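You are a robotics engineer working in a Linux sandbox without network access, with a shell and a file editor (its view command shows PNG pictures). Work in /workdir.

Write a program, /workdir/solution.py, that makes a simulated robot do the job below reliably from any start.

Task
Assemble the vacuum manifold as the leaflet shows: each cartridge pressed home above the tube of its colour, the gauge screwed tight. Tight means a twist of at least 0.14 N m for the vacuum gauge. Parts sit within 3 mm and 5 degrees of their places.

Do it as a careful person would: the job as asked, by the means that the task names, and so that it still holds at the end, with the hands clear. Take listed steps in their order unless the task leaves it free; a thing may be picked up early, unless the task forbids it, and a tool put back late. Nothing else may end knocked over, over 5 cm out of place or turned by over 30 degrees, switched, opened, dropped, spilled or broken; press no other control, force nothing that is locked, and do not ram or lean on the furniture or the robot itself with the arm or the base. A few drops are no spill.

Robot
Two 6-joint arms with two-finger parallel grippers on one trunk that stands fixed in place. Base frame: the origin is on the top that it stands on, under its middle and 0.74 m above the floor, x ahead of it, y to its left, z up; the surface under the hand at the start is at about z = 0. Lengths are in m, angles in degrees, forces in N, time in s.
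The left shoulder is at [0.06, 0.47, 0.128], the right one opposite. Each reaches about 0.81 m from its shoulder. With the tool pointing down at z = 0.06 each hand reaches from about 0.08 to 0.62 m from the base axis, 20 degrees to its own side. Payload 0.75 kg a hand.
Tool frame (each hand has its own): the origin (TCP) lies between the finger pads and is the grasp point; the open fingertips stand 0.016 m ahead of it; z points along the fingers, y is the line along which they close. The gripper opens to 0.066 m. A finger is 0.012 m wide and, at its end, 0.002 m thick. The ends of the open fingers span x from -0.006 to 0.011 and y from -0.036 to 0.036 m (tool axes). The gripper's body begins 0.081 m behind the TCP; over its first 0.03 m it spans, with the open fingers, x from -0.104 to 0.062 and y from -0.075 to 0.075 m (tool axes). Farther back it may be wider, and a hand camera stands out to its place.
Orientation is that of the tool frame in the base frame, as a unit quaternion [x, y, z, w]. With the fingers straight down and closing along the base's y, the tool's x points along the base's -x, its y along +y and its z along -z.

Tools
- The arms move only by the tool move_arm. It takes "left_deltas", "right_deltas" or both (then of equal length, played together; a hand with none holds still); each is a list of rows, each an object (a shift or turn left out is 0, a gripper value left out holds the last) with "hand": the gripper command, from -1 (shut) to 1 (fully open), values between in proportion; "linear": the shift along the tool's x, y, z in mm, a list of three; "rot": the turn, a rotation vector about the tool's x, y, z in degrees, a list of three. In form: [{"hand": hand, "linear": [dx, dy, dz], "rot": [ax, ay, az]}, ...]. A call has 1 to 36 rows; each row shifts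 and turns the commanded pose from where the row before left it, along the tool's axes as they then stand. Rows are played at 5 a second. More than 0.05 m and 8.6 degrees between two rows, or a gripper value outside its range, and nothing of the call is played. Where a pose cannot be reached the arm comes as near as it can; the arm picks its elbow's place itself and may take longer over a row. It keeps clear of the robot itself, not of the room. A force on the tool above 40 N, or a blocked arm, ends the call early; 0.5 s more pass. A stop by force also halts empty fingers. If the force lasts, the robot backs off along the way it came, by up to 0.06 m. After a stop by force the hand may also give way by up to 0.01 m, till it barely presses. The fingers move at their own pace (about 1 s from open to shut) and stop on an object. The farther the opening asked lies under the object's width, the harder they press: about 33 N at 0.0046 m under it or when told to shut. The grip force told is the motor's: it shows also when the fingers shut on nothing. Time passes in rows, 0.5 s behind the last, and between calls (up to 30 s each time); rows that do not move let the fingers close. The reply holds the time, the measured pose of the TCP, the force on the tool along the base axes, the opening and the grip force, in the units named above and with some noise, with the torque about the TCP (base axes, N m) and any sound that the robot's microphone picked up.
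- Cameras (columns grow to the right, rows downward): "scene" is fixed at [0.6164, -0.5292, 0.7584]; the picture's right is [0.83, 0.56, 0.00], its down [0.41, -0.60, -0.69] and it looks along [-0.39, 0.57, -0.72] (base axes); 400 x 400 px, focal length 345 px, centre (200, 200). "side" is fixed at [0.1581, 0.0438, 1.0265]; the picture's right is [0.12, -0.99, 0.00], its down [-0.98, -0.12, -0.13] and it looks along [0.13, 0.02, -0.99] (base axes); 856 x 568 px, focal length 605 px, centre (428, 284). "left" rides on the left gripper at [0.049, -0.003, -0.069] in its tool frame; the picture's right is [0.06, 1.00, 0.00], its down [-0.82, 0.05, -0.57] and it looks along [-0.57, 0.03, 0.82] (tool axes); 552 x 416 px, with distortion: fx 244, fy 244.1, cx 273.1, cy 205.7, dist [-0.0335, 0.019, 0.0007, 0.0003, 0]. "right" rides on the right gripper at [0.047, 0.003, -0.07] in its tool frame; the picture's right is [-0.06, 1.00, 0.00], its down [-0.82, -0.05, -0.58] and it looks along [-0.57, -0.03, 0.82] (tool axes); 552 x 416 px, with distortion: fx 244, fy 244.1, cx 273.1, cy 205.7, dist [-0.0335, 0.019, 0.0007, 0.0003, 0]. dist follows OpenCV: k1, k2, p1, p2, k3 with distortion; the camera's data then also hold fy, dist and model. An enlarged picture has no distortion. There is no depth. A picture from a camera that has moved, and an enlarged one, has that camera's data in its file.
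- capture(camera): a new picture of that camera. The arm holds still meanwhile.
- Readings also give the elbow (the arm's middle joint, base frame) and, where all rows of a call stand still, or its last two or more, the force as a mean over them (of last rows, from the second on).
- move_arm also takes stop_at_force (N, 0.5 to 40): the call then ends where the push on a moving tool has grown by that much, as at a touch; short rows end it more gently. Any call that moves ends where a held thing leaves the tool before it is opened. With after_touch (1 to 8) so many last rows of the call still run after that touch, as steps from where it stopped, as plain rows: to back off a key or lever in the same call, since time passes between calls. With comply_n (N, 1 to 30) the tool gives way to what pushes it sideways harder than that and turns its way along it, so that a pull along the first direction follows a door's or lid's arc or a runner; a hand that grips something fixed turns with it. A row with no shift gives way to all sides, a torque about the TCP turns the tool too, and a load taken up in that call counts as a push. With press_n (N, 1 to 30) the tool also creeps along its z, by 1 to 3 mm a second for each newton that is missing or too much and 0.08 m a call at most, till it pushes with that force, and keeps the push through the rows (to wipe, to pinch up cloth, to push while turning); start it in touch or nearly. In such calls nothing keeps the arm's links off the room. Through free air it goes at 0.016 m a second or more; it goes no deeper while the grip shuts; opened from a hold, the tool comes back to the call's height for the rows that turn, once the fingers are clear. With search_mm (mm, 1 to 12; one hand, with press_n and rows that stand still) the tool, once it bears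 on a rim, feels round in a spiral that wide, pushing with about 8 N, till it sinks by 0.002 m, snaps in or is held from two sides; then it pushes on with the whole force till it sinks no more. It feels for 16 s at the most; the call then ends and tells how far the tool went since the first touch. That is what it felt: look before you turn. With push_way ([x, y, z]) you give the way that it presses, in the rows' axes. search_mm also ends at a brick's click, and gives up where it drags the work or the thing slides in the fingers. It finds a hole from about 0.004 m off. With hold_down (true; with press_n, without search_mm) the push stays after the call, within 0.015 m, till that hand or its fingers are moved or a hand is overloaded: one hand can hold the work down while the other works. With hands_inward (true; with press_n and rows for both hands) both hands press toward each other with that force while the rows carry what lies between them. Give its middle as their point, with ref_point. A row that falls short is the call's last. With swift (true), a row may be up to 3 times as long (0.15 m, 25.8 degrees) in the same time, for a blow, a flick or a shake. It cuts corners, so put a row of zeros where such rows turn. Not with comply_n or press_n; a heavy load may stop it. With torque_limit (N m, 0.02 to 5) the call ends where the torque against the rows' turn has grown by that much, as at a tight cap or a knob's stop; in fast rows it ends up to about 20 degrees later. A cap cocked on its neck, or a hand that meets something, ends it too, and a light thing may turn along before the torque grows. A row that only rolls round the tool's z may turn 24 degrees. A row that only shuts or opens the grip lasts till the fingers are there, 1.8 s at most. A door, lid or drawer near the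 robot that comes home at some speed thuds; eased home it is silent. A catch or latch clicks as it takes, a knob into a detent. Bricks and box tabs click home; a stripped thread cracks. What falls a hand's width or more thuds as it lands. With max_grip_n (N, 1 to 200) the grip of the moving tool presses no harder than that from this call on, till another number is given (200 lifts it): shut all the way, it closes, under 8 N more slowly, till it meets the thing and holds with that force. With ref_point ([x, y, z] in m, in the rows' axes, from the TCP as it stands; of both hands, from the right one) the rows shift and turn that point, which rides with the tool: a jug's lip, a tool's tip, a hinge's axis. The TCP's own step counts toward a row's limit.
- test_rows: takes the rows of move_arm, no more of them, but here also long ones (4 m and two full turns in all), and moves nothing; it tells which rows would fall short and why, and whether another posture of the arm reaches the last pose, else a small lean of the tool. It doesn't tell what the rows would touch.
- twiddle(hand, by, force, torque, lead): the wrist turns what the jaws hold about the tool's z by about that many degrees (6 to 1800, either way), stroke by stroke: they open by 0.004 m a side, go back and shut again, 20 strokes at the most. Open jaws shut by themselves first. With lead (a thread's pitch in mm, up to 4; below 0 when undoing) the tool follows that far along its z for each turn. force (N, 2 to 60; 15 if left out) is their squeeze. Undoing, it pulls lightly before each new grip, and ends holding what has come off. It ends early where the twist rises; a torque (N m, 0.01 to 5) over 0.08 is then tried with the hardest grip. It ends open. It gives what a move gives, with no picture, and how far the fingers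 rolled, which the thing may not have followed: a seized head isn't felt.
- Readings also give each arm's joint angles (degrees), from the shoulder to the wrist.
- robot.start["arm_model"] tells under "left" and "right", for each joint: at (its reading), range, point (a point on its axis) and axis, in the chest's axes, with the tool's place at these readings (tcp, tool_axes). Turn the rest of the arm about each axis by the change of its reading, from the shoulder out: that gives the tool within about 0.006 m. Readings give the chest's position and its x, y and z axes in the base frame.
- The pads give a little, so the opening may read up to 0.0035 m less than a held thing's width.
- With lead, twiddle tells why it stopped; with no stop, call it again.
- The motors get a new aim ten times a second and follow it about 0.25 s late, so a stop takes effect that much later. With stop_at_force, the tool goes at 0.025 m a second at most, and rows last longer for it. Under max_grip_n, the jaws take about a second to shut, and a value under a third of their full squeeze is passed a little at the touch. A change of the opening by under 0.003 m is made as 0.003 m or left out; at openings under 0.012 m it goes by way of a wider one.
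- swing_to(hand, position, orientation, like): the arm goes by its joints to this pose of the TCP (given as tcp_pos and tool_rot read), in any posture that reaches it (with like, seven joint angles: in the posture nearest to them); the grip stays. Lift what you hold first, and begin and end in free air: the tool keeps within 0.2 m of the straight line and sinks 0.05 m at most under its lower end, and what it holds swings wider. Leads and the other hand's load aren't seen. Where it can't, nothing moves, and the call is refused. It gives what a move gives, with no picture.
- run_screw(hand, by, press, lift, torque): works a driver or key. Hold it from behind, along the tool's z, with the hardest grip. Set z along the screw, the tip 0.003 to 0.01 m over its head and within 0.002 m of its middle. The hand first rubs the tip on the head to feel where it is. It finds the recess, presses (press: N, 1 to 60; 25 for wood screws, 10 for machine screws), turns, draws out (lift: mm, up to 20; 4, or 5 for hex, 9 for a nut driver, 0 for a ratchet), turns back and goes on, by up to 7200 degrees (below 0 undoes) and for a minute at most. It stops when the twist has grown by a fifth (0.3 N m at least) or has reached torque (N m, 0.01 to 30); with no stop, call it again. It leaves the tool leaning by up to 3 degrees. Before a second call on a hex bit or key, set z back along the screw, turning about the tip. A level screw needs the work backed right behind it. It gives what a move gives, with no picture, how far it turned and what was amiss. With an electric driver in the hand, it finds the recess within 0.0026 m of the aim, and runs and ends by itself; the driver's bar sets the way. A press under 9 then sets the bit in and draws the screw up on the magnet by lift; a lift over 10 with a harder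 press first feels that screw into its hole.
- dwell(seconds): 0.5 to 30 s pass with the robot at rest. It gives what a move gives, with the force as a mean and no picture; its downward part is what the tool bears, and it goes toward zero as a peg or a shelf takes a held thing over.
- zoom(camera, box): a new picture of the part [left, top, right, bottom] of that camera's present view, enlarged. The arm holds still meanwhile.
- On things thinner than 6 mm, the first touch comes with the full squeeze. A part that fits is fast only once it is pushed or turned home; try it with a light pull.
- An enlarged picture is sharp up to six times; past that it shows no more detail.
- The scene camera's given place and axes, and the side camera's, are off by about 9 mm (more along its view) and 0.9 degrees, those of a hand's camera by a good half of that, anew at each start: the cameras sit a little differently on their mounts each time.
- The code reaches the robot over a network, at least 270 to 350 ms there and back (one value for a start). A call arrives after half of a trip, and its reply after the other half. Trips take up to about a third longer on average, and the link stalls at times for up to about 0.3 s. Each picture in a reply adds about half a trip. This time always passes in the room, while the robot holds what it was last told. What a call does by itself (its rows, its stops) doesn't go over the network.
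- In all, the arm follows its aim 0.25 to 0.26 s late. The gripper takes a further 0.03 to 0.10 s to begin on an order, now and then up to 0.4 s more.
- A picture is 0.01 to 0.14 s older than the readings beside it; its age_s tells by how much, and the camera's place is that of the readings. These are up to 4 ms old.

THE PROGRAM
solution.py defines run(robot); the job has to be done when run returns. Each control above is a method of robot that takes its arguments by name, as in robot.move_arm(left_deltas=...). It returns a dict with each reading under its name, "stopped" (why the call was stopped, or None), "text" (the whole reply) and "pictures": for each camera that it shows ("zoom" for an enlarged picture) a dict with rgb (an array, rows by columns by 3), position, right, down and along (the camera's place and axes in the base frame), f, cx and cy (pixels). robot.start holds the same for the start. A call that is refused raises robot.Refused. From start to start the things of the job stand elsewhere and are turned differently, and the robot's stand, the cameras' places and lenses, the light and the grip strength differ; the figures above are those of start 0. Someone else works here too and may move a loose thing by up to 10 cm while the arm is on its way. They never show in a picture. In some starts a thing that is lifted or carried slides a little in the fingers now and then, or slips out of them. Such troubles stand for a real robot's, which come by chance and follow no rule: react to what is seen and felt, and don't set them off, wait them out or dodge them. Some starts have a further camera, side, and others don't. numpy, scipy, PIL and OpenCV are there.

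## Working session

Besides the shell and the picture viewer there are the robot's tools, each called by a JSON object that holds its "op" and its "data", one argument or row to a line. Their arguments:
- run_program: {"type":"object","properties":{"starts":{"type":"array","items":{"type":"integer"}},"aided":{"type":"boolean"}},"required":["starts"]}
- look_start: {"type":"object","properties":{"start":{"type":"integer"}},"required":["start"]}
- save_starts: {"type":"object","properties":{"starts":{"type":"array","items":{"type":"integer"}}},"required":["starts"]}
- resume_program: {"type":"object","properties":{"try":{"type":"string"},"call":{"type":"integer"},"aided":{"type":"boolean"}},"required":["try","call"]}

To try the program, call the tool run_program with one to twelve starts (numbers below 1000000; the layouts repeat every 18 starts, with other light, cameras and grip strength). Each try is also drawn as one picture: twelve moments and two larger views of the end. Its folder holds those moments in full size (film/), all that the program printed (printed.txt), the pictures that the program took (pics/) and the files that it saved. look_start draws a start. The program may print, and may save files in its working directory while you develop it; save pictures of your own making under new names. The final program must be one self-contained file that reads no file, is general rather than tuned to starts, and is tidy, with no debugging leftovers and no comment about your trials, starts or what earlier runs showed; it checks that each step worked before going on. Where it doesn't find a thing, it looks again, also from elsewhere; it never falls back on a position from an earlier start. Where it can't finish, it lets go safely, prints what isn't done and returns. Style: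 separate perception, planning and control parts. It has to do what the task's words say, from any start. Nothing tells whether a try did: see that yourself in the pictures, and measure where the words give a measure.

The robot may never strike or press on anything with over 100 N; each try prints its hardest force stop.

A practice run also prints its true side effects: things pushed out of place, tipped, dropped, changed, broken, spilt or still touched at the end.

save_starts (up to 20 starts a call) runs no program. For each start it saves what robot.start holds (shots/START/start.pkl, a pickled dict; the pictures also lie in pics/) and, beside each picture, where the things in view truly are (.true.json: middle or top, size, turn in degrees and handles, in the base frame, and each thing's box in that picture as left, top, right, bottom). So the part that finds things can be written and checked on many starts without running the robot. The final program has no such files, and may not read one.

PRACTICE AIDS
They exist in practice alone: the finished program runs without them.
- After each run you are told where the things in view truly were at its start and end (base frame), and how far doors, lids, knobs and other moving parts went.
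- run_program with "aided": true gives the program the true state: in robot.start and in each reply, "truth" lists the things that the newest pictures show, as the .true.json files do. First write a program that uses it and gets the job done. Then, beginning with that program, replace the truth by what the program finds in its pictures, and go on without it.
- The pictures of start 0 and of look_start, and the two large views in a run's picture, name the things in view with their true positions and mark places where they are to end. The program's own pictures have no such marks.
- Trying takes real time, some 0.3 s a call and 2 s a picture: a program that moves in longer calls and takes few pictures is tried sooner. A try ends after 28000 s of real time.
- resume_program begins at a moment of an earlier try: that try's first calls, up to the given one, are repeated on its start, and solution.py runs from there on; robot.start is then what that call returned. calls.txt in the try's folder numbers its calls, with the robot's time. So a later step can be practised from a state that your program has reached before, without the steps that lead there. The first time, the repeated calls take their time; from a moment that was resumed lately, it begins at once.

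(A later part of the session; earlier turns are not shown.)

{"op": "run_program", "data": {
  "starts": [156,157,158,159,160,161,162,163,164,165,166,167]
}}

```text
start 156: the program ran to its end; ended at 771 s after 405 calls; force stops 0; side effects: none; picture: runs/055_start156/film.png
truly, at the start (base frame, m): manifold tank middle [0.326, -0.07, 0.053], turned -78.0 degrees; collection rack middle [0.466, 0.041, 0.042], turned 102.0 degrees; manifold lid middle [0.241, 0.242, 0.016], turned 158.0 degrees; red collection tube middle [0.393, -0.332, 0.042], turned -77.0 degrees; yellow collection tube middle [0.404, -0.381, 0.042], turned -77.0 degrees; blue collection tube middle [0.381, -0.283, 0.042], turned -77.0 degrees; vacuum gauge middle [0.446, -0.428, 0.04], turned -77.0 degrees; red cartridge middle [0.49, -0.116, 0.008], turned -115.0 degrees; yellow cartridge middle [0.176, -0.09, 0.009], turned 145.0 degrees; blue cartridge middle [0.209, -0.202, 0.009], turned -122.0 degrees; cartridge stand middle [0.429, -0.355, 0.016], turned -77.0 degrees; top plate middle [0.325, 0.765, 0.014], turned -84.0 degrees
truly, at the end (base frame, m): manifold tank middle [0.326, -0.07, 0.053], turned -78.0 degrees; collection rack middle [0.322, -0.06, 0.056], turned -78.0 degrees; manifold lid middle [0.324, -0.059, 0.116], turned -79.0 degrees; red collection tube middle [0.308, 0.007, 0.057], turned -80.0 degrees; yellow collection tube middle [0.315, -0.027, 0.057], turned -78.0 degrees; blue collection tube middle [0.322, -0.061, 0.057], turned -98.0 degrees; vacuum gauge middle [0.337, -0.128, 0.14], turned -29.0 degrees; red cartridge middle [0.31, 0.008, 0.157], turned -175.0 degrees; yellow cartridge middle [0.317, -0.026, 0.157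], turned -28.0 degrees; blue cartridge middle [0.324, -0.059, 0.157], turned -173.0 degrees; cartridge stand middle [0.428, -0.355, 0.016], turned -77.0 degrees; top plate middle [0.325, 0.765, 0.014], turned -84.0 degrees; green chloride ball middle [0.315, 0.862, 0.034], turned -90.0 degrees; purple sodium ball middle [0.375, 0.862, 0.034], turned -90.0 degrees
The manifold is assembled.

start 157: the program ran to its end; ended at 904 s after 466 calls; force stops 0; side effects: none; picture: runs/055_start157/film.png
truly, at the start (base frame, m): manifold tank middle [0.198, -0.003, 0.053], turned -165.0 degrees; collection rack middle [0.424, 0.349, 0.042], turned -44.0 degrees; manifold lid middle [0.103, 0.231, 0.016], turned -96.0 degrees; red collection tube middle [0.26, -0.19, 0.042], turned -94.0 degrees; yellow collection tube middle [0.256, -0.24, 0.042], turned -94.0 degrees; blue collection tube middle [0.263, -0.14, 0.042], turned -94.0 degrees; vacuum gauge middle [0.283, -0.296, 0.04], turned -94.0 degrees; red cartridge middle [0.397, -0.158, 0.009], turned -51.0 degrees; yellow cartridge middle [0.248, 0.166, 0.009], turned -97.0 degrees; blue cartridge middle [0.137, -0.157, 0.009], turned -20.0 degrees; cartridge stand middle [0.288, -0.222, 0.016], turned -94.0 degrees; leaflet middle [0.558, 0.016, 0.133], turned -88.0 degrees
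truly, at the end (base frame, m): manifold tank middle [0.198, -0.003, 0.053], turned -165.0 degrees; collection rack middle [0.208, 0.001, 0.056], turned -165.0 degrees; manifold lid middle [0.208, -0.001, 0.116], turned -165.0 degrees; red collection tube middle [0.274, 0.02, 0.057], turned -27.0 degrees; yellow collection tube middle [0.24, 0.008, 0.057], turned -34.0 degrees; blue collection tube middle [0.208, 0.001, 0.057], turned -45.0 degrees; vacuum gauge middle [0.14, -0.018, 0.14], turned -46.0 degrees; red cartridge middle [0.274, 0.017, 0.157], turned -15.0 degrees; yellow cartridge middle [0.241, 0.008, 0.157], turned 112.0 degrees; blue cartridge middle [0.208, -0.001, 0.157], turned -122.0 degrees; cartridge stand middle [0.286, -0.224, 0.016], turned -94.0 degrees; glassware stand middle [0.165, -0.83, 0.017], turned -90.0 degrees
The manifold is assembled.

start 158: the program ran to its end; ended at 755 s after 397 calls; force stops 0; side effects: none; picture: runs/055_start158/film.png
truly, at the start (base frame, m): manifold tank middle [0.354, -0.006, 0.053], turned 13.0 degrees; collection rack middle [0.417, 0.225, 0.042], turned 71.0 degrees; manifold lid middle [0.047, 0.261, 0.016], turned 118.0 degrees; red collection tube middle [0.181, -0.218, 0.042], turned -76.0 degrees; yellow collection tube middle [0.193, -0.266, 0.042], turned -76.0 degrees; blue collection tube middle [0.169, -0.169, 0.042], turned -76.0 degrees; vacuum gauge middle [0.235, -0.313, 0.04], turned -76.0 degrees; red cartridge middle [0.349, -0.139, 0.009], turned -80.0 degrees; yellow cartridge middle [0.308, 0.195, 0.009], turned -18.0 degrees; blue cartridge middle [0.365, -0.307, 0.009], turned -95.0 degrees; cartridge stand middle [0.217, -0.24, 0.016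], turned -76.0 degrees; leaflet middle [0.615, 0.065, 0.133], turned -94.0 degrees
truly, at the end (base frame, m): manifold tank middle [0.354, -0.005, 0.053], turned 13.0 degrees; collection rack middle [0.344, -0.008, 0.056], turned 13.0 degrees; manifold lid middle [0.344, -0.008, 0.116], turned 13.0 degrees; red collection tube middle [0.278, -0.023, 0.057], turned -34.0 degrees; yellow collection tube middle [0.31, -0.015, 0.057], turned -28.0 degrees; blue collection tube middle [0.343, -0.008, 0.057], turned -46.0 degrees; vacuum gauge middle [0.412, 0.007, 0.14], turned -67.0 degrees; red cartridge middle [0.277, -0.023, 0.157], turned -47.0 degrees; yellow cartridge middle [0.311, -0.016, 0.157], turned 42.0 degrees; blue cartridge middle [0.344, -0.008, 0.157], turned -38.0 degrees; cartridge stand middle [0.216, -0.241, 0.016], turned -76.0 degrees; glassware stand middle [0.165, -0.83, 0.017], turned -90.0 degrees
The manifold is assembled.

start 159: the program ran to its end; ended at 938 s after 451 calls; force stops 0; side effects: none; picture: runs/055_start159/film.png
truly, at the start (base frame, m): manifold tank middle [0.376, 0.143, 0.053], turned -124.0 degrees; collection rack middle [0.299, 0.437, 0.042], turned -54.0 degrees; manifold lid middle [0.152, 0.218, 0.016], turned -109.0 degrees; red collection tube middle [0.225, -0.203, 0.042], turned -97.0 degrees; yellow collection tube middle [0.219, -0.253, 0.042], turned -97.0 degrees; blue collection tube middle [0.232, -0.154, 0.042], turned -97.0 degrees; vacuum gauge middle [0.242, -0.311, 0.04], turned -97.0 degrees; red cartridge middle [0.314, -0.081, 0.009], turned -21.0 degrees; yellow cartridge middle [0.215, -0.093, 0.009], turned -120.0 degrees; blue cartridge middle [0.275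, -0.025, 0.008], turned -83.0 degrees; cartridge stand middle [0.251, -0.237, 0.016], turned -97.0 degrees; leaflet middle [0.628, 0.014, 0.133], turned -92.0 degrees
truly, at the end (base frame, m): manifold tank middle [0.375, 0.143, 0.053], turned -124.0 degrees; collection rack middle [0.382, 0.152, 0.056], turned -124.0 degrees; manifold lid middle [0.381, 0.151, 0.116], turned -124.0 degrees; red collection tube middle [0.421, 0.208, 0.057], turned 40.0 degrees; yellow collection tube middle [0.402, 0.179, 0.057], turned 41.0 degrees; blue collection tube middle [0.382, 0.152, 0.057], turned -51.0 degrees; vacuum gauge middle [0.341, 0.094, 0.14], turned -44.0 degrees; red cartridge middle [0.419, 0.208, 0.157], turned 156.0 degrees; yellow cartridge middle [0.4, 0.179, 0.157], turned 47.0 degrees; blue cartridge middle [0.38, 0.151, 0.157], turned -165.0 degrees; cartridge stand middle [0.251, -0.237, 0.016], turned -97.0 degrees; glassware stand middle [0.165, -0.83, 0.017], turned -90.0 degrees
The manifold is assembled.

start 160: the program ran to its end; ended at 766 s after 385 calls; force stops 0; side effects: none; picture: runs/055_start160/film.png
truly, at the start (base frame, m): manifold tank middle [0.207, -0.017, 0.053], turned -154.0 degrees; collection rack middle [0.348, 0.168, 0.042], turned 7.0 degrees; manifold lid middle [0.177, 0.219, 0.016], turned 75.0 degrees; red collection tube middle [0.245, -0.309, 0.042], turned -83.0 degrees; yellow collection tube middle [0.251, -0.359, 0.042], turned -83.0 degrees; blue collection tube middle [0.238, -0.259, 0.042], turned -83.0 degrees; vacuum gauge middle [0.288, -0.41, 0.04], turned -83.0 degrees; red cartridge middle [0.302, -0.144, 0.009], turned -99.0 degrees; yellow cartridge middle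 [0.177, -0.158, 0.009], turned 24.0 degrees; blue cartridge middle [0.392, -0.076, 0.009], turned 161.0 degrees; cartridge stand middle [0.278, -0.335, 0.016], turned -83.0 degrees; leaflet middle [0.61, -0.13, 0.133], turned -83.0 degrees
truly, at the end (base frame, m): manifold tank middle [0.207, -0.017, 0.053], turned -154.0 degrees; collection rack middle [0.217, -0.011, 0.056], turned -155.0 degrees; manifold lid middle [0.217, -0.012, 0.116], turned -155.0 degrees; red collection tube middle [0.279, 0.017, 0.057], turned -15.0 degrees; yellow collection tube middle [0.248, 0.004, 0.057], turned 7.0 degrees; blue collection tube middle [0.217, -0.011, 0.057], turned -15.0 degrees; vacuum gauge middle [0.153, -0.042, 0.14], turned -24.0 degrees; red cartridge middle [0.278, 0.017, 0.157], turned -179.0 degrees; yellow cartridge middle [0.248, 0.002, 0.157], turned -80.0 degrees; blue cartridge middle [0.217, -0.012, 0.157], turned -155.0 degrees; cartridge stand middle [0.277, -0.336, 0.016], turned -83.0 degrees
The manifold is assembled.

start 161: the program ran to its end; ended at 902 s after 433 calls; force stops 0; side effects: none; picture: runs/055_start161/film.png
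truly, at the start (base frame, m): manifold tank middle [0.284, 0.045, 0.053], turned -88.0 degrees; collection rack middle [0.154, 0.231, 0.042], turned 6.0 degrees; manifold lid middle [0.144, 0.061, 0.016], turned 89.0 degrees; red collection tube middle [0.267, -0.211, 0.042], turned -89.0 degrees; yellow collection tube middle [0.268, -0.261, 0.042], turned -89.0 degrees; blue collection tube middle [0.266, -0.161, 0.042], turned -89.0 degrees; vacuum gauge middle [0.298, -0.316, 0.04], turned -89.0 degrees; red cartridge middle [0.148, -0.15, 0.009], turned -130.0 degrees; yellow cartridge middle [0.429, 0.054, 0.009], turned -2.0 degrees; blue cartridge middle [0.416, 0.169, 0.009], turned 69.0 degrees; cartridge stand middle [0.297, -0.241, 0.016], turned -89.0 degrees; leaflet middle [0.587, 0.184, 0.133], turned -88.0 degrees
truly, at the end (base frame, m): manifold tank middle [0.284, 0.045, 0.053], turned -88.0 degrees; collection rack middle [0.283, 0.057, 0.056], turned -88.0 degrees; manifold lid middle [0.284, 0.056, 0.116], turned -89.0 degrees; red collection tube middle [0.281, 0.125, 0.057], turned 138.0 degrees; yellow collection tube middle [0.283, 0.091, 0.057], turned 138.0 degrees; blue collection tube middle [0.283, 0.057, 0.057], turned -44.0 degrees; vacuum gauge middle [0.285, -0.013, 0.14], turned -56.0 degrees; red cartridge middle [0.282, 0.124, 0.157], turned -144.0 degrees; yellow cartridge middle [0.283, 0.09, 0.157], turned -66.0 degrees; blue cartridge middle [0.283, 0.056, 0.157], turned 171.0 degrees; cartridge stand middle [0.297, -0.241, 0.016], turned -89.0 degrees; glassware stand middle [0.165, -0.83, 0.017], turned -90.0 degrees
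The manifold is assembled.

start 162: the program ran to its end; ended at 737 s after 394 calls; force stops 0; side effects: none; picture: runs/055_start162/film.png
truly, at the start (base frame, m): manifold tank middle [0.391, 0.036, 0.053], turned 95.0 degrees; collection rack middle [0.508, 0.219, 0.042], turned 94.0 degrees; manifold lid middle [0.276, 0.257, 0.016], turned -95.0 degrees; red collection tube middle [0.287, -0.218, 0.042], turned -84.0 degrees; yellow collection tube middle [0.292, -0.268, 0.042], turned -84.0 degrees; blue collection tube middle [0.282, -0.168, 0.042], turned -84.0 degrees; vacuum gauge middle [0.327, -0.32, 0.04], turned -84.0 degrees; red cartridge middle [0.285, -0.063, 0.009], turned 41.0 degrees; yellow cartridge middle [0.273, 0.076, 0.008], turned 50.0 degrees; blue cartridge middle [0.473, -0.055, 0.009], turned 89.0 degrees; cartridge stand middle [0.32, -0.245, 0.016], turned -84.0 degrees; leaflet middle [0.659, 0.108, 0.133], turned -92.0 degrees
truly, at the end (base frame, m): manifold tank middle [0.391, 0.037, 0.053], turned 95.0 degrees; collection rack middle [0.392, 0.026, 0.056], turned 95.0 degrees; manifold lid middle [0.391, 0.026, 0.116], turned 95.0 degrees; red collection tube middle [0.396, -0.042, 0.057], turned -126.0 degrees; yellow collection tube middle [0.395, -0.008, 0.057], turned -128.0 degrees; blue collection tube middle [0.391, 0.026, 0.057], turned -158.0 degrees; vacuum gauge middle [0.385, 0.095, 0.14], turned 154.0 degrees; red cartridge middle [0.396, -0.042, 0.157], turned -44.0 degrees; yellow cartridge middle [0.394, -0.008, 0.157], turned 72.0 degrees; blue cartridge middle [0.391, 0.025, 0.157], turned 176.0 degrees; cartridge stand middle [0.317, -0.246, 0.016], turned -84.0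 degrees; top plate middle [0.325, 0.865, 0.014], turned -84.0 degrees; glassware stand middle [0.215, -0.88, 0.017], turned -90.0 degrees
The manifold is assembled.

start 163: the program ran to its end; ended at 732 s after 371 calls; force stops 0; side effects: none; picture: runs/055_start163/film.png
truly, at the start (base frame, m): manifold tank middle [0.254, -0.043, 0.053], turned 87.0 degrees; collection rack middle [0.531, 0.261, 0.042], turned -138.0 degrees; manifold lid middle [0.038, 0.158, 0.016], turned 134.0 degrees; red collection tube middle [0.243, -0.321, 0.042], turned -78.0 degrees; yellow collection tube middle [0.253, -0.37, 0.042], turned -78.0 degrees; blue collection tube middle [0.232, -0.272, 0.042], turned -78.0 degrees; vacuum gauge middle [0.294, -0.418, 0.04], turned -78.0 degrees; red cartridge middle [0.385, -0.132, 0.008], turned -24.0 degrees; yellow cartridge middle [0.403, 0.008, 0.009], turned -153.0 degrees; blue cartridge middle [0.113, -0.002, 0.009], turned 133.0 degrees; cartridge stand middle [0.278, -0.344, 0.016], turned -78.0 degrees; top plate middle [0.275, 0.815, 0.014], turned -84.0 degrees
truly, at the end (base frame, m): manifold tank middle [0.254, -0.043, 0.053], turned 87.0 degrees; collection rack middle [0.254, -0.053, 0.056], turned 87.0 degrees; manifold lid middle [0.253, -0.053, 0.116], turned 86.0 degrees; red collection tube middle [0.251, -0.12, 0.057], turned -123.0 degrees; yellow collection tube middle [0.252, -0.087, 0.057], turned -113.0 degrees; blue collection tube middle [0.254, -0.052, 0.057], turned -134.0 degrees; vacuum gauge middle [0.257, 0.016, 0.14], turned -24.0 degrees; red cartridge middle [0.248, -0.121, 0.157], turned -51.0 degrees; yellow cartridge middle [0.251, -0.087, 0.157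], turned -174.0 degrees; blue cartridge middle [0.252, -0.053, 0.157], turned 25.0 degrees; cartridge stand middle [0.277, -0.344, 0.016], turned -78.0 degrees; top plate middle [0.275, 0.815, 0.014], turned -84.0 degrees; green chloride ball middle [0.265, 0.912, 0.034], turned -90.0 degrees
The manifold is assembled.

start 164: the program ran to its end; ended at 736 s after 398 calls; force stops 0; side effects: none; picture: runs/055_start164/film.png
truly, at the start (base frame, m): manifold tank middle [0.267, 0.031, 0.053], turned -109.0 degrees; collection rack middle [0.337, 0.336, 0.042], turned -63.0 degrees; manifold lid middle [0.059, 0.256, 0.016], turned 31.0 degrees; red collection tube middle [0.206, -0.255, 0.042], turned -76.0 degrees; yellow collection tube middle [0.219, -0.303, 0.042], turned -76.0 degrees; blue collection tube middle [0.194, -0.206, 0.042], turned -76.0 degrees; vacuum gauge middle [0.261, -0.349, 0.04], turned -76.0 degrees; red cartridge middle [0.127, 0.0, 0.009], turned 169.0 degrees; yellow cartridge middle [0.067, -0.275, 0.009], turned 71.0 degrees; blue cartridge middle [0.388, -0.1, 0.009], turned 98.0 degrees; cartridge stand middle [0.243, -0.276, 0.016], turned -76.0 degrees
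truly, at the end (base frame, m): manifold tank middle [0.267, 0.031, 0.053], turned -109.0 degrees; collection rack middle [0.271, 0.043, 0.056], turned -108.0 degrees; manifold lid middle [0.271, 0.041, 0.116], turned -109.0 degrees; red collection tube middle [0.292, 0.107, 0.057], turned -62.0 degrees; yellow collection tube middle [0.282, 0.076, 0.057], turned -48.0 degrees; blue collection tube middle [0.271, 0.044, 0.057], turned -67.0 degrees; vacuum gauge middle [0.248, -0.025, 0.14], turned -49.0 degrees; red cartridge middle [0.293, 0.106, 0.157], turned 51.0 degrees; yellow cartridge middle [0.282, 0.074, 0.157], turned -39.0 degrees; blue cartridge middle [0.271, 0.041, 0.157], turned -38.0 degrees; cartridge stand middle [0.242, -0.279, 0.016], turned -76.0 degrees; top plate middle [0.225, 0.815, 0.014], turned -84.0 degrees
The manifold is assembled.

start 165: the program ran to its end; ended at 710 s after 370 calls; force stops 0; side effects: none; picture: runs/055_start165/film.png
truly, at the start (base frame, m): manifold tank middle [0.198, 0.039, 0.053], turned -7.0 degrees; collection rack middle [0.384, 0.392, 0.042], turned 113.0 degrees; manifold lid middle [0.155, 0.294, 0.016], turned 19.0 degrees; red collection tube middle [0.271, -0.191, 0.042], turned -97.0 degrees; yellow collection tube middle [0.265, -0.241, 0.042], turned -97.0 degrees; blue collection tube middle [0.277, -0.142, 0.042], turned -97.0 degrees; vacuum gauge middle [0.289, -0.299, 0.04], turned -97.0 degrees; red cartridge middle [0.305, -0.379, 0.009], turned -91.0 degrees; yellow cartridge middle [0.18, -0.227, 0.009], turned -55.0 degrees; blue cartridge middle [0.09, -0.067, 0.009], turned -35.0 degrees; leaflet middle [0.506, -0.039, 0.133], turned -90.0 degrees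; cartridge stand middle [0.298, -0.225, 0.016], turned -97.0 degrees
truly, at the end (base frame, m): manifold tank middle [0.198, 0.039, 0.053], turned -7.0 degrees; collection rack middle [0.189, 0.042, 0.056], turned -7.0 degrees; manifold lid middle [0.187, 0.04, 0.116], turned -7.0 degrees; red collection tube middle [0.122, 0.051, 0.057], turned -76.0 degrees; yellow collection tube middle [0.156, 0.046, 0.057], turned -67.0 degrees; blue collection tube middle [0.189, 0.042, 0.057], turned -67.0 degrees; vacuum gauge middle [0.257, 0.032, 0.14], turned -59.0 degrees; red cartridge middle [0.12, 0.049, 0.157], turned -76.0 degrees; yellow cartridge middle [0.153, 0.044, 0.157], turned -37.0 degrees; blue cartridge middle [0.187, 0.04, 0.157], turned 71.0 degrees; cartridge stand middle [0.297, -0.226, 0.016], turned -97.0 degrees; top plate middle [0.225, 0.865, 0.014], turned -84.0 degrees
The manifold is assembled.

start 166: the program ran to its end; ended at 745 s after 389 calls; force stops 0; side effects: none; picture: runs/055_start166/film.png
truly, at the start (base frame, m): manifold tank middle [0.22, -0.005, 0.053], turned -5.0 degrees; collection rack middle [0.268, 0.396, 0.042], turned 36.0 degrees; manifold lid middle [0.112, 0.268, 0.016], turned 93.0 degrees; red collection tube middle [0.265, -0.225, 0.042], turned -90.0 degrees; yellow collection tube middle [0.265, -0.275, 0.042], turned -90.0 degrees; blue collection tube middle [0.265, -0.175, 0.042], turned -90.0 degrees; vacuum gauge middle [0.295, -0.33, 0.04], turned -90.0 degrees; red cartridge middle [0.102, -0.263, 0.009], turned 122.0 degrees; yellow cartridge middle [0.36, 0.116, 0.009], turned -30.0 degrees; blue cartridge middle [0.442, -0.121, 0.009], turned -65.0 degrees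; cartridge stand middle [0.295, -0.255, 0.016], turned -90.0 degrees; leaflet middle [0.615, -0.055, 0.133], turned -85.0 degrees
truly, at the end (base frame, m): manifold tank middle [0.22, -0.006, 0.053], turned -5.0 degrees; collection rack middle [0.209, -0.005, 0.056], turned -5.0 degrees; manifold lid middle [0.209, -0.004, 0.116], turned -5.0 degrees; red collection tube middle [0.142, 0.001, 0.057], turned -64.0 degrees; yellow collection tube middle [0.175, -0.003, 0.057], turned -54.0 degrees; blue collection tube middle [0.209, -0.006, 0.057], turned -64.0 degrees; vacuum gauge middle [0.279, -0.01, 0.14], turned -55.0 degrees; red cartridge middle [0.141, 0.002, 0.157], turned -68.0 degrees; yellow cartridge middle [0.175, -0.001, 0.157], turned 47.0 degrees; blue cartridge middle [0.209, -0.004, 0.157], turned -44.0 degrees; cartridge stand middle [0.294, -0.256, 0.016], turned -90.0 degrees; top plate middle [0.275, 0.865, 0.014], turned -84.0 degrees; glassware stand middle [0.165, -0.88, 0.017], turned -90.0 degrees
The manifold is assembled.

start 167: the program ran to its end; ended at 756 s after 393 calls; force stops 0; side effects: none; picture: runs/055_start167/film.png
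truly, at the start (base frame, m): manifold tank middle [0.391, 0.137, 0.053], turned -98.0 degrees; collection rack middle [0.503, 0.381, 0.042], turned 41.0 degrees; manifold lid middle [0.157, 0.292, 0.016], turned -19.0 degrees; red collection tube middle [0.198, -0.06, 0.042], turned -104.0 degrees; yellow collection tube middle [0.186, -0.109, 0.042], turned -104.0 degrees; blue collection tube middle [0.211, -0.012, 0.042], turned -104.0 degrees; vacuum gauge middle [0.201, -0.169, 0.04], turned -104.0 degrees; red cartridge middle [0.386, -0.137, 0.009], turned 8.0 degrees; yellow cartridge middle [0.254, 0.135, 0.008], turned 117.0 degrees; blue cartridge middle [0.31, -0.051, 0.008], turned -45.0 degrees; cartridge stand middle [0.22, -0.097, 0.016], turned -104.0 degrees; leaflet middle [0.637, 0.03, 0.133], turned -85.0 degrees
truly, at the end (base frame, m): manifold tank middle [0.391, 0.137, 0.053], turned -98.0 degrees; collection rack middle [0.391, 0.147, 0.056], turned -98.0 degrees; manifold lid middle [0.392, 0.147, 0.116], turned -98.0 degrees; red collection tube middle [0.399, 0.214, 0.057], turned -38.0 degrees; yellow collection tube middle [0.396, 0.181, 0.057], turned 143.0 degrees; blue collection tube middle [0.39, 0.148, 0.057], turned -38.0 degrees; vacuum gauge middle [0.382, 0.078, 0.14], turned -75.0 degrees; red cartridge middle [0.401, 0.215, 0.157], turned -155.0 degrees; yellow cartridge middle [0.396, 0.181, 0.157], turned -170.0 degrees; blue cartridge middle [0.392, 0.147, 0.157], turned -136.0 degrees; glassware stand middle [0.215, -0.83, 0.017], turned -90.0 degrees
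The manifold is assembled.
```

```bash
cd /workdir; cat > /tmp/end.py <<'E'
import numpy as np
# start: tank xy yaw | rack xy yaw | lid xy yaw | tubes r y b | gauge | cartridges r y b   (mm)
D="""144 391 36 95 393 27 95 392 26 94 400 -40 397 -6 394 27 386 96 397 -42 395 -8 392 26
145 254 -43 87 252 -53 87 252 -55 87 249 -120 251 -86 253 -52 256 15 248 -123 250 -89 252 -55
146 267 32 -109 271 43 -109 270 44 -109 292 107 282 76 271 43 247 -23 293 108 281 75 270 44
147 198 39 -7 188 39 -7 188 40 -7 121 48 155 43 189 39 257 31 120 48 154 44 188 40
148 220 -6 -5 210 -4 -5 208 -6 -5 142 3 177 -1 211 -4 278 -13 141 0 175 -3 208 -6
149 391 137 -98 391 147 -98 391 147 -98 401 214 395 181 392 146 382 78 401 215 396 181 391 148
150 319 -54 135 326 -60 134 327 -60 135 373 -109 350 -85 326 -59 277 -11 375 -109 351 -85 327 -60
151 281 79 1 269 80 1 270 79 1 202 78 235 79 268 80 340 80 202 78 236 78 270 79
152 328 63 93 329 53 94 328 53 93 334 -15 332 19 330 53 324 123 332 -15 330 19 328 53
153 299 38 0 289 40 0 289 37 0 222 41 255 40 289 40 359 37 221 38 255 38 289 37
154 252 -90 21 242 -93 21 241 -94 21 179 -118 210 -105 242 -93 306 -69 177 -118 209 -106 241 -94
155 293 -83 -23 283 -78 -23 284 -80 -23 221 -52 252 -65 283 -77 348 -107 221 -53 252 -66 283 -79
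156 326 -70 -78 322 -60 -78 324 -59 -79 308 7 315 -27 322 -61 337 -128 310 8 317 -26 324 -59
157 198 -3 -165 208 1 -165 208 -1 -165 274 20 240 8 208 1 140 -18 274 17 241 8 208 -1
158 354 -5 13 344 -8 13 344 -8 13 278 -23 310 -15 343 -8 412 7 277 -23 311 -16 344 -8
159 375 143 -124 382 152 -124 381 151 -124 421 208 402 179 382 152 341 94 419 208 400 179 380 151
160 207 -17 -154 217 -11 -155 217 -12 -155 279 17 248 4 217 -11 153 -42 278 17 248 2 217 -12
161 284 45 -88 283 57 -88 284 56 -89 281 125 283 91 283 57 285 -13 282 124 283 90 283 56
162 391 37 95 392 26 95 391 26 95 396 -42 395 -8 391 26 385 95 396 -42 394 -8 391 25
163 254 -43 87 254 -53 87 253 -53 86 251 -120 252 -87 254 -52 257 16 248 -121 251 -87 252 -53
164 267 31 -109 271 43 -108 271 41 -109 292 107 282 76 271 44 248 -25 293 106 282 74 271 41
165 198 39 -7 189 42 -7 187 40 -7 122 51 156 46 189 42 257 32 120 49 153 44 187 40
166 220 -6 -5 209 -5 -5 209 -4 -5 142 1 175 -3 209 -6 279 -10 141 2 175 -1 209 -4
167 391 137 -98 391 147 -98 392 147 -98 399 214 396 181 390 148 382 78 401 215 396 181 392 147"""
def ax(d): return np.array([np.cos(np.radians(d)),np.sin(np.radians(d))])
n=np.linalg.norm
print("start rack/tank lid/tank tubes/rack gauge/lid cartr/lid | tubes/tank")
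for l in D.split('\n'):
    v=np.array(l.split(),float); s=int(v[0]); t,r,L=v[1:4],v[4:7],v[7:10]; T=v[10:16].reshape(3,2); g=v[16:18]; C=v[18:].reshape(3,2)
    o=t[:2]-10.75*ax(t[2]); X=np.array([-68,-34,0])[:,None]
    print(s,'%.1f %.1f %.1f %.1f %.1f | %.1f'%(n(r[:2]-o),n(L[:2]-o),n(T-r[:2]-X*ax(r[2]),axis=1).max(),n(g-L[:2]-70*ax(L[2])),n(C-L[:2]-X*ax(L[2]),axis=1).max(),n(T-o-X*ax(t[2]),axis=1).max()))
E
python3 /tmp/end.py
python3 - <<'E'
import glob
for d in sorted(glob.glob('/workdir/runs/055_start*')):
    calls=[l.split() for l in open(d+'/calls.txt')]
    t=[float(c[1]) for c in calls]
    print(d[-3:],len(calls),' '.join(f"{calls[i][0]}({t[i]-t[i-1]:.0f}s)" for i in range(1,len(calls)) if calls[i][3] in('test_rows','capture','zoom') and t[i]-t[i-1]>4.5))
E
```

```text
start rack/tank lid/tank tubes/rack gauge/lid cartr/lid | tubes/tank
144 2.0 0.7 1.4 1.1 0.6 | 3.3
145 1.6 1.9 1.4 0.3 0.5 | 1.9
146 1.0 1.9 1.2 0.8 1.1 | 1.7
147 1.5 0.7 1.0 0.7 0.6 | 2.1
148 1.3 1.6 1.1 0.9 0.9 | 2.2
149 1.6 1.6 1.4 0.8 1.0 | 2.3
150 1.7 1.7 1.0 0.7 1.0 | 2.7
151 1.7 0.3 1.3 0.2 0.4 | 2.5
152 0.9 0.9 1.0 0.3 0.5 | 2.0
153 2.1 1.2 1.4 0.0 1.0 | 3.5
154 0.9 1.0 0.8 0.4 0.6 | 1.1
155 0.8 1.5 1.0 0.6 1.4 | 1.8
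156 1.8 0.5 1.0 0.5 1.1 | 2.3
157 1.3 0.9 2.0 1.2 0.5 | 2.6
158 0.8 0.8 1.1 0.8 0.8 | 0.8
159 1.0 0.9 1.5 1.3 1.0 | 2.3
160 1.3 0.4 0.8 0.7 0.7 | 1.6
161 1.4 0.5 1.2 1.0 1.0 | 1.4
162 0.3 1.0 1.9 0.7 1.0 | 1.9
163 0.9 0.9 1.1 1.2 1.0 | 2.0
164 1.9 0.5 1.0 0.3 0.9 | 2.9
165 2.4 0.5 0.9 0.7 0.9 | 3.2
166 0.3 1.1 1.0 0.3 0.3 | 1.0
167 1.6 0.8 1.5 0.4 0.8 | 3.1
156 405 36(12s) 157(5s)
157 466 36(8s) 135(5s)
158 397 36(11s) 73(5s)
159 451 36(9s) 72(7s) 138(7s) 191(20s) 194(17s) 197(18s) 200(15s)
160 385 36(14s) 133(5s)
161 433 36(11s) 56(23s) 101(8s) 142(6s) 167(11s)
162 394 36(9s) 97(5s) 126(12s)
163 371 36(8s) 73(8s) 124(7s)
164 398 36(9s) 72(8s) 108(5s) 143(9s)
165 370 36(9s) 73(6s) 123(5s)
166 389 36(16s) 72(6s) 98(8s) 149(5s)
167 393 36(11s) 132(5s)
```

View /workdir/start0/pics/000_side.png

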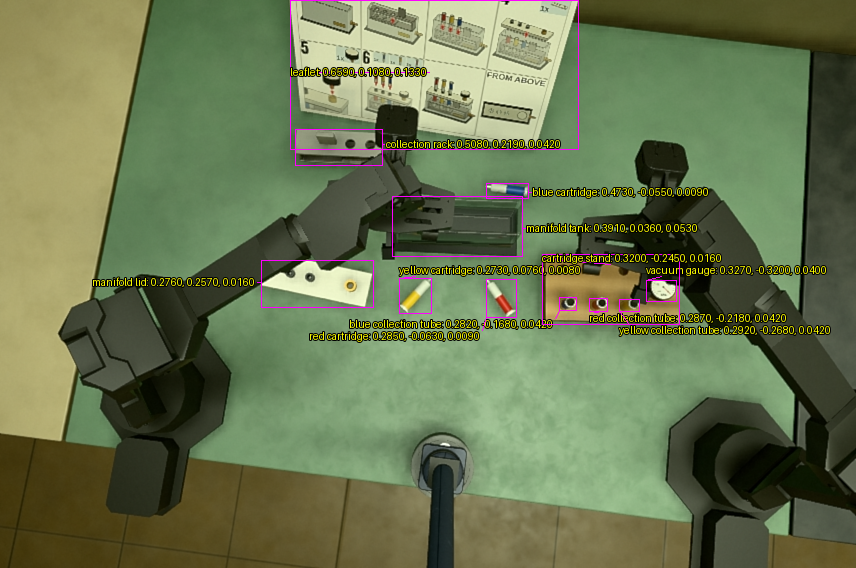

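```bash
cd /workdir; cat >> /tmp/end.py <<'E'
print('rack and tube offsets: base frame | tank frame')
B=[];K=[];TB=[]
for l in D.split('\n'):
    v=np.array(l.split(),float); t,r=v[1:4],v[4:7]; T=v[10:16].reshape(3,2); o=t[:2]-10.75*ax(t[2]); X=np.array([-68,-34,0])[:,None]
    R=np.array([ax(t[2]),ax(t[2]+90)]); d=r[:2]-o; B.append(d); K.append(R@d); TB.append((T-r[:2]-X*ax(r[2])))
    print(int(v[0]),int(t[2]),d.round(1),(R@d).round(1),((T-o-X*ax(t[2]))@R.T).round(1).tolist())
print(np.mean(B,0),np.std(B,0),np.mean(K,0),np.std(K,0),np.mean(TB,0).round(1).tolist(),np.std(TB,(0,1)))
E
python3 /tmp/end.py | tail -26; grep -H "PLACED rack\|PLACED .* tube" runs/048_start*/notes.txt | cut -c6-110 | head -56; cat dev/harness*.py | head -80
```

```text
rack and tube offsets: base frame | tank frame
144 95 [1.1 1.7] [ 1.6 -1.2] [[2.3, -2.3], [2.4, -2.3], [1.5, -2.2]]
145 87 [-1.4  0.7] [0.7 1.5] [[1.6, 1.0], [1.7, 0.7], [1.7, 0.5]]
146 -109 [0.5 0.8] [-1.   0.2] [[-0.3, -0.8], [-1.7, -0.1], [-1.0, 0.2]]
147 -7 [ 0.7 -1.3] [ 0.8 -1.2] [[1.2, -0.5], [1.6, -1.3], [1.8, -1.1]]
148 -5 [0.7 1.1] [0.6 1.1] [[0.3, 2.2], [1.5, 1.2], [1.6, 1.2]]
149 -98 [-1.5 -0.6] [ 0.8 -1.4] [[1.1, -0.8], [0.6, -2.2], [1.7, -0.3]]
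150 135 [-0.6  1.6] [ 1.6 -0.7] [[1.7, 0.7], [0.9, -0.0], [2.3, -1.4]]
151 1 [-1.3  1.2] [-1.2  1.2] [[-0.3, 0.4], [-1.2, 0.8], [-2.2, 1.2]]
152 93 [0.4 0.7] [ 0.7 -0.5] [[0.5, -1.9], [0.6, -1.7], [0.7, -1.5]]
153 0 [0.8 2. ] [0.8 2. ] [[1.8, 3.0], [0.8, 2.0], [0.8, 2.0]]
154 21 [0.  0.9] [0.3 0.8] [[0.6, 0.0], [0.2, 1.0], [0.3, 0.8]]
155 -23 [-0.1  0.8] [-0.4  0.7] [[0.4, 0.4], [-0.0, 0.5], [-0.8, 1.6]]
156 -78 [-1.8 -0.5] [ 0.1 -1.8] [[-0.3, -1.6], [0.4, -1.8], [1.1, -2.0]]
157 -165 [-0.4  1.2] [ 0.1 -1.3] [[-0.6, -2.5], [1.3, 0.2], [0.1, -1.3]]
158 13 [ 0.5 -0.6] [ 0.3 -0.7] [[0.6, -0.4], [-0.4, 0.2], [-0.6, -0.4]]
159 -124 [1.  0.1] [-0.6  0.8] [[-0.9, 1.8], [-0.2, 2.3], [-0.6, 0.8]]
160 -154 [0.3 1.3] [-0.9 -1. ] [[-0.9, 1.0], [-1.3, -0.9], [-0.9, -1.0]]
161 -88 [-0.6  1.3] [-1.3 -0.6] [[-1.3, -0.2], [-1.3, 0.6], [-1.3, -0.6]]
162 95 [ 0.1 -0.3] [-0.3 -0. ] [[-0.4, 1.9], [-0.4, -0.1], [-0.2, 1.0]]
163 87 [0.6 0.7] [ 0.8 -0.5] [[1.7, -1.0], [0.7, -0.3], [1.8, -0.5]]
164 -109 [0.5 1.8] [-1.9 -0.1] [[-1.2, -1.1], [-2.7, -0.5], [-2.8, -0.5]]
165 -7 [1.7 1.7] [1.5 1.9] [[1.9, 2.6], [2.2, 1.8], [1.5, 1.9]]
166 -5 [-0.3  0.1] [-0.3  0. ] [[0.4, 0.2], [-0.3, -0.9], [-0.2, -1.0]]
167 -98 [-1.5 -0.6] [ 0.8 -1.4] [[1.4, -2.8], [0.5, -1.2], [-0.0, -2.5]]
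[-0.02871783  0.65434919] [0.912012   0.90439988] [ 0.1519164 -0.0949389] [0.9251611  1.09118631] [[0.2, 0.1], [0.2, -0.0], [0.1, 0.1]] [0.65850335 0.63807931]
048_start119/notes.txt: 58 PLACED rack [-0.3  0.3 -0.3] tilt [0.2 0.4] 
048_start119/notes.txt:102 PLACED rack [-1.4 -0.6 -0.3] tilt [0.3 0.6] 
048_start119/notes.txt:146 PLACED rack [ 1.5  0.3 -0.2] tilt [-0.4  0.2] 
048_start119/notes.txt:178 PLACED rack [-1.   0.8 -1.7] tilt [-0.1 -0.2] 
048_start119/notes.txt:205 PLACED red tube [0.5 1.3 0.9] tilt [ 0.2 -0.7] 
048_start119/notes.txt:229 PLACED yellow tube [-0.3 -1.8  0.3] tilt [ 0.  -0.4] 
048_start119/notes.txt:254 PLACED blue tube [ 0.6 -0.1  1.4] tilt [0.4 0.1] 
048_start120/notes.txt: 62 PLACED rack [ 1.8  3.9 -0.3] tilt [-0.1 -0.9] 
048_start120/notes.txt: 96 PLACED rack [-0.7 -1.3 -1.6] tilt [0.3 0.2] 
048_start120/notes.txt:131 PLACED red tube [0.9 1.1 1.8] tilt [-0.4 -0.3] 
048_start120/notes.txt:159 PLACED yellow tube [ 0.9 -0.9 -4.3] tilt [ 0.3 -0.1] 
048_start120/notes.txt:184 PLACED blue tube [-0.3 -0.7  1.2] tilt [-0.2 -0.3] 
048_start121/notes.txt: 70 PLACED rack [-1.1  0.8 -1.2] tilt [ 0.2 -0.6] 
048_start121/notes.txt: 96 PLACED red tube [0.3 0.3 1.4] tilt [ 0.5 -0.6] 
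048_start121/notes.txt:121 PLACED yellow tube [0.4 0.5 1. ] tilt [ 0.1 -0.1] 
048_start121/notes.txt:144 PLACED blue tube [0.3 0.6 0.8] tilt [ 0.3 -0.3] 
048_start122/notes.txt: 72 PLACED rack [-0.1  0.2 -1.4] tilt [ 0.  -0.1] 
048_start122/notes.txt: 98 PLACED red tube [0.2 0.7 1. ] tilt [ 0.3 -0.1] 
048_start122/notes.txt:123 PLACED yellow tube [-0.3  0.5  1.3] tilt [ 0.1 -0.5] 
048_start122/notes.txt:148 PLACED blue tube [-0.8 -0.5  0.7] tilt [0.4 0. ] 
048_start123/notes.txt: 70 PLACED rack [-0.6  1.  -1.2] tilt [-0.1  0. ] 
048_start123/notes.txt:101 PLACED red tube [ 0.6 -0.6  1.5] tilt [0.1 0.3] 
048_start123/notes.txt:134 PLACED yellow tube [ 0.1 -0.2  1.5] tilt [-0.1  0.6] 
048_start123/notes.txt:169 PLACED blue tube [-0.1 -0.5  1.2] tilt [0.1 0.1] 
048_start124/notes.txt: 72 PLACED rack [-1.2  0.7 -0.9] tilt [ 0.4 -0.3] 
048_start124/notes.txt:106 PLACED red tube [-0.1  0.3  1.5] tilt [ 0.4 -0.7] 
048_start124/notes.txt:133 PLACED yellow tube [0.5 0.2 0.9] tilt [ 0.4 -0.5] 
048_start124/notes.txt:157 PLACED blue tube [-0.3 -1.   0.6] tilt [ 0.1 -0. ] 
048_start126/notes.txt: 70 PLACED rack [ 0.  -0.8 -1.2] tilt [ 0.  -0.2] 
048_start126/notes.txt:105 PLACED red tube [0.1 0.9 1.7] tilt [-0.1 -0.5] 
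048_start126/notes.txt:141 PLACED yellow tube [0.5 0.8 1.5] tilt [ 0.1 -0.5] 
048_start126/notes.txt:175 PLACED blue tube [0.6 1.6 1.3] tilt [ 0.4 -0.3] 
048_start127/notes.txt: 91 PLACED rack [-1.6  1.1 -1.1] tilt [ 0.5 -0.2] 
048_start127/notes.txt:118 PLACED red tube [0.7 0.6 1.2] tilt [-0.1 -0.1] 
048_start127/notes.txt:141 PLACED yellow tube [ 0.9 -0.4  1.4] tilt [-0.1 -0.2] 
048_start127/notes.txt:164 PLACED blue tube [0.7 0.2 1. ] tilt [-0.1 -0. ] 
048_start128/notes.txt: 72 PLACED rack [-0.2  0.  -1. ] tilt [-0.1 -0. ] 
048_start128/notes.txt:107 PLACED red tube [1.6 2.3 0.7] tilt [ 0.1 -0.1] 
048_start128/notes.txt:144 PLACED yellow tube [ 0.6 -0.2  1.3] tilt [ 0.  -0.3] 
048_start128/notes.txt:176 PLACED blue tube [ 0.8 -0.4  1.2] tilt [-0.2 -0.3] 
048_start129/notes.txt: 73 PLACED rack [ 0.1  1.5 -1.2] tilt [-0.2 -1.2] 
048_start129/notes.txt: 98 PLACED red tube [-0.3 -1.1  1.2] tilt [-0.2 -0.4] 
048_start129/notes.txt:131 PLACED yellow tube [ 0.5 -0.2  1. ] tilt [-0.4 -0.7] 
048_start129/notes.txt:164 PLACED blue tube [1.  0.4 1.3] tilt [-0.  -0.5] 
048_start130/notes.txt:100 PLACED rack [-0.8  0.1 -0.2] tilt [-0.9  0.6] 
048_start130/notes.txt:125 PLACED rack [ 4.9 -1.8 -0.4] tilt [-0.2  0.2] 
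048_start130/notes.txt:157 PLACED rack [-0.2  0.9 -1.3] tilt [ 0.2 -0.1] 
048_start130/notes.txt:184 PLACED red tube [0.1 0.9 0.8] tilt [ 0.1 -0.4] 
048_start130/notes.txt:208 PLACED yellow tube [0.3 0.4 1.3] tilt [-0.1 -0.4] 
048_start130/notes.txt:232 PLACED blue tube [-0.1 -0.6  0.9] tilt [-0.2  0.2] 
048_start131/notes.txt: 70 PLACED rack [-0.5 -0.2 -0.9] tilt [-0.1  0. ] 
048_start131/notes.txt: 95 PLACED red tube [-0.6 -1.   0.6] tilt [-0.2  0.1] 
048_start131/notes.txt:125 PLACED yellow tube [ 0.9 -0.4  1.5] tilt [-0.2 -0.1] 
048_start131/notes.txt:151 PLACED blue tube [ 1.  -0.8 -4.1] tilt [0.4 0.2] 
import pickle, time, traceback, io, zlib, base64
np.set_printoptions(precision=1,suppress=True,linewidth=190)
class Recorder:
    def __init__(self, robot):
        self._r=robot; self.start=robot.start; self.Refused=robot.Refused; self.log=[]; self.notes=[]; self.last=robot.start; self.truth={}
    def __getattr__(self, name):
        def f(**kw):
            if len(self.log)>globals().get('LIMIT',700): raise RuntimeError('call limit')
            r=getattr(self._r,name)(**kw); self.last=r if 'time_s' in r else self.last
            c=dict(r); c['pictures']={k:dict(p,rgb=cv2.imencode('.png',p['rgb'])[1]) for k,p in (r.get('pictures') or {}).items()}
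            self.log.append((name,kw,c)); self.truth.update({t['name']:t for t in r.get('truth') or []})
            if r.get('stopped'): say('   STOPPED:',str(r['stopped'])[:110])
            if r.get('heard'): say('   HEARD',r['heard'])
            return r
        return f
    def save(self):
        pickle.dump(dict(start=self.start,log=self.log,notes=self.notes),open('log.pkl','wb'))
        open('notes.txt','w').write('\n'.join(SAID)+'\n')
SAID=[]; REC=[]; QUIET=[True]
def say(*a):
    SAID.append('%3d '%(len(REC[0].log) if REC else 0)+' '.join(str(x) for x in a))
def mmdeg(T):
    t=twist_of(T); return '%s %s'%(t[:3]/MM,t[3:]/DEG)
def wrapm(cls,name,after=None,before=None):
    orig=getattr(cls,name)
    def f(self,*a,**k):
        b=before(self,*a,**k) if before else None
        r=orig(self,*a,**k)
        if after: after(self,r,b,*a,**k)
        return r
    setattr(cls,name,f)
def _trouble(self,*a): Exception.__init__(self,*a); say('TROUBLE',*a)
Trouble.__init__=_trouble
wrapm(Arm,'follow',before=lambda s,*a,**k:s.hand.posture.reading,
      after=lambda s,ok,q0,path,*a,**k:s.robot.notes.append(('move',s.hand.name,q0,s.hand.reading_for(path[-1]),s.hand.posture.reading,s.lead.copy(),ok,s.strain.copy(),len(s.robot.log))))
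def _slid(s,ok,b,T,*a,**k):
    n=s.hand.name; say('  slide %.0f: off'%(b/MM),(s.hand.pose()[:3,3]-T[:3,3])/MM,'%.1f°'%(apart(s.hand.pose(),T)[1]/DEG),'F',np.array(s.reply[n+'_contact_force']))
wrapm(Arm,'slide',before=lambda s,T,*a,**k:apart(s.hand.pose(),T)[0],after=_slid)
wrapm(Arm,'grip',after=lambda s,r,b,gap,**k:say('  grip %.0f -> %.1f'%(gap/MM,s.hand.gap/MM),s.reply[s.hand.name+'_grip_force']))
wrapm(Screwing,'turn',before=lambda s,*a,**k:s.hand.pose(),after=lambda s,r,b,angle,*a,**k:say('  turn %.0f: %.0f'%(angle/DEG,apart(b,s.hand.pose())[1]/DEG),'tq',s.arm.reply[s.hand.name+'_ft_torque'],tru('gauge'),tru('tank')))
_fit=fit_shape; LASTFIT=[None]
def fit_shape(*a,**k):
    LASTFIT[0]=_fit(*a,**k); return LASTFIT[0]
def _tracked(s,ok,b,shot,thing,*a):
    if QUIET[0] or b is None: return
    T=s.world.expect(shot.camera,thing.chain())[0]; f=LASTFIT[0]; R=shot.pose()[:3,:3]
    if ok: say('  %s see'%shot.hand.name[0],thing.name,'q%.2f n%d'%(f.quality,len(f.points)),'moved',R@(apply(T,thing.middle)-apply(b,thing.middle))/MM,R@b[:3,:3]@twist_of(inverse(b)@T)[3:]/DEG)
    elif f: say('  %s MISS'%shot.hand.name[0],thing.name,'q%.2f n%d'%(f.quality,len(f.points)))
def _pretrack(s,shot,thing,*a):
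    LASTFIT[0]=None
    return s.world.expect(shot.camera,thing.chain())[0] if thing.known() and thing not in shot.seen else None
wrapm(Eyes,'track',before=_pretrack,after=_tracked)
wrapm(Eyes,'discover',after=lambda s,ok,b,shot,thing,rests,*a:QUIET[0] or say('  discover',thing.name,ok,mmdeg(thing.pose()) if ok else ''))
wrapm(Eyes,'choose',before=lambda s,shot,thing,places,*a:thing.placement and thing.placement.local(),
      after=lambda s,ok,b,shot,thing,places,*a:say('  choose',thing.name,ok and [p[1] for p in places].index(thing.placement),'slid '+mmdeg(inverse(b)@thing.placement.local()) if ok and b is not None else '',tru(thing.name)))
PENDING=[]
def overlay():
    while PENDING:
        eyes,shot,n,poses,balls=PENDING.pop()
        im=cv2.resize(shot.view.rgb,None,fx=2,fy=2,interpolation=cv2.INTER_CUBIC); k=2
        m=cv2.resize(shot.view.clear,None,fx=2,fy=2,interpolation=cv2.INTER_NEAREST); im[cv2.Canny(m*255,50,100)>0]=(255,128,0)
        for th in eyes.world.things if not QUIET[0] else ():
            if th.known():
                T,_=eyes.world.expect(shot.camera,th.chain())
                o=eyes.outliner(shot.view,th,th.pose())(T)
                if len(o):
                    P=apply(T,o.points); px=shot.view.project(P)[P[:,2]>0]
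                    for p in px[shot.view.shows(px)]: cv2.circle(im,tuple((((p+.5)*k-.5)*16).astype(int).tolist()),18,(0,255,255) if th in shot.seen else (255,0,255),-1,cv2.LINE_AA,4)
        cv2.putText(im,'%d %s'%(n,shot.hand.name[0]),(5,30),0,1,(255,255,0),2); cv2.imwrite('v%03d.jpg'%n,im[:,:,::-1],[1,85])
        eyes.robot.notes.append(('shot',n,shot.hand.name,shot.pose(),{th.name:th.pose() for th in eyes.world.things if th.known()},[t.name for t in shot.seen],shot.hand.table_rgb,shot.hand.gap,shot.hand.mount.local(),np.zeros((0,4)),np.packbits(shot.view.clear)))
wrapm(Eyes,'shoot',before=lambda *a,**k:overlay(),after=lambda s,shot,b,*a,**k:PENDING.append((s,shot,len(s.robot.log),0,0)))
wrapm(Arm,'call',before=lambda *a,**k:overlay())
def tru(name):
    for n,t in REC[0].truth.items():
        if all(w in n for w in name.split()): return '%s z%s yaw%s tilt%s'%(t['centre'],t['foot_top_z'],t['yaw'],t['tilt'])
    return ''
def now(): return 't=%.0f'%REC[0].last.get('time_s',0)
def lean(a): return 'lean %.0f'%(np.arcsin(np.clip(a.grasp.T[2,0],-1,1))/DEG if a.grasp.T[2,2]<=0 else np.sign(a.grasp.T[2,0])*180-np.arcsin(a.grasp.T[2,0])/DEG)
wrapm(Handling,'take',before=lambda s,a,**k:say('TAKE',s.hand.name,s.thing.name,now(),lean(a),'open %.0f cost %.1f'%(a.opening/MM,a.cost)))
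wrapm(Placing,'run',before=lambda s:s.access and say('PUT',s.thing.name,'on',s.site.parent and s.site.parent.name,now(),'h %.0f open %.0f cost %.1f'%(s.access.height/MM,s.access.opening/MM,s.access.cost)),
```

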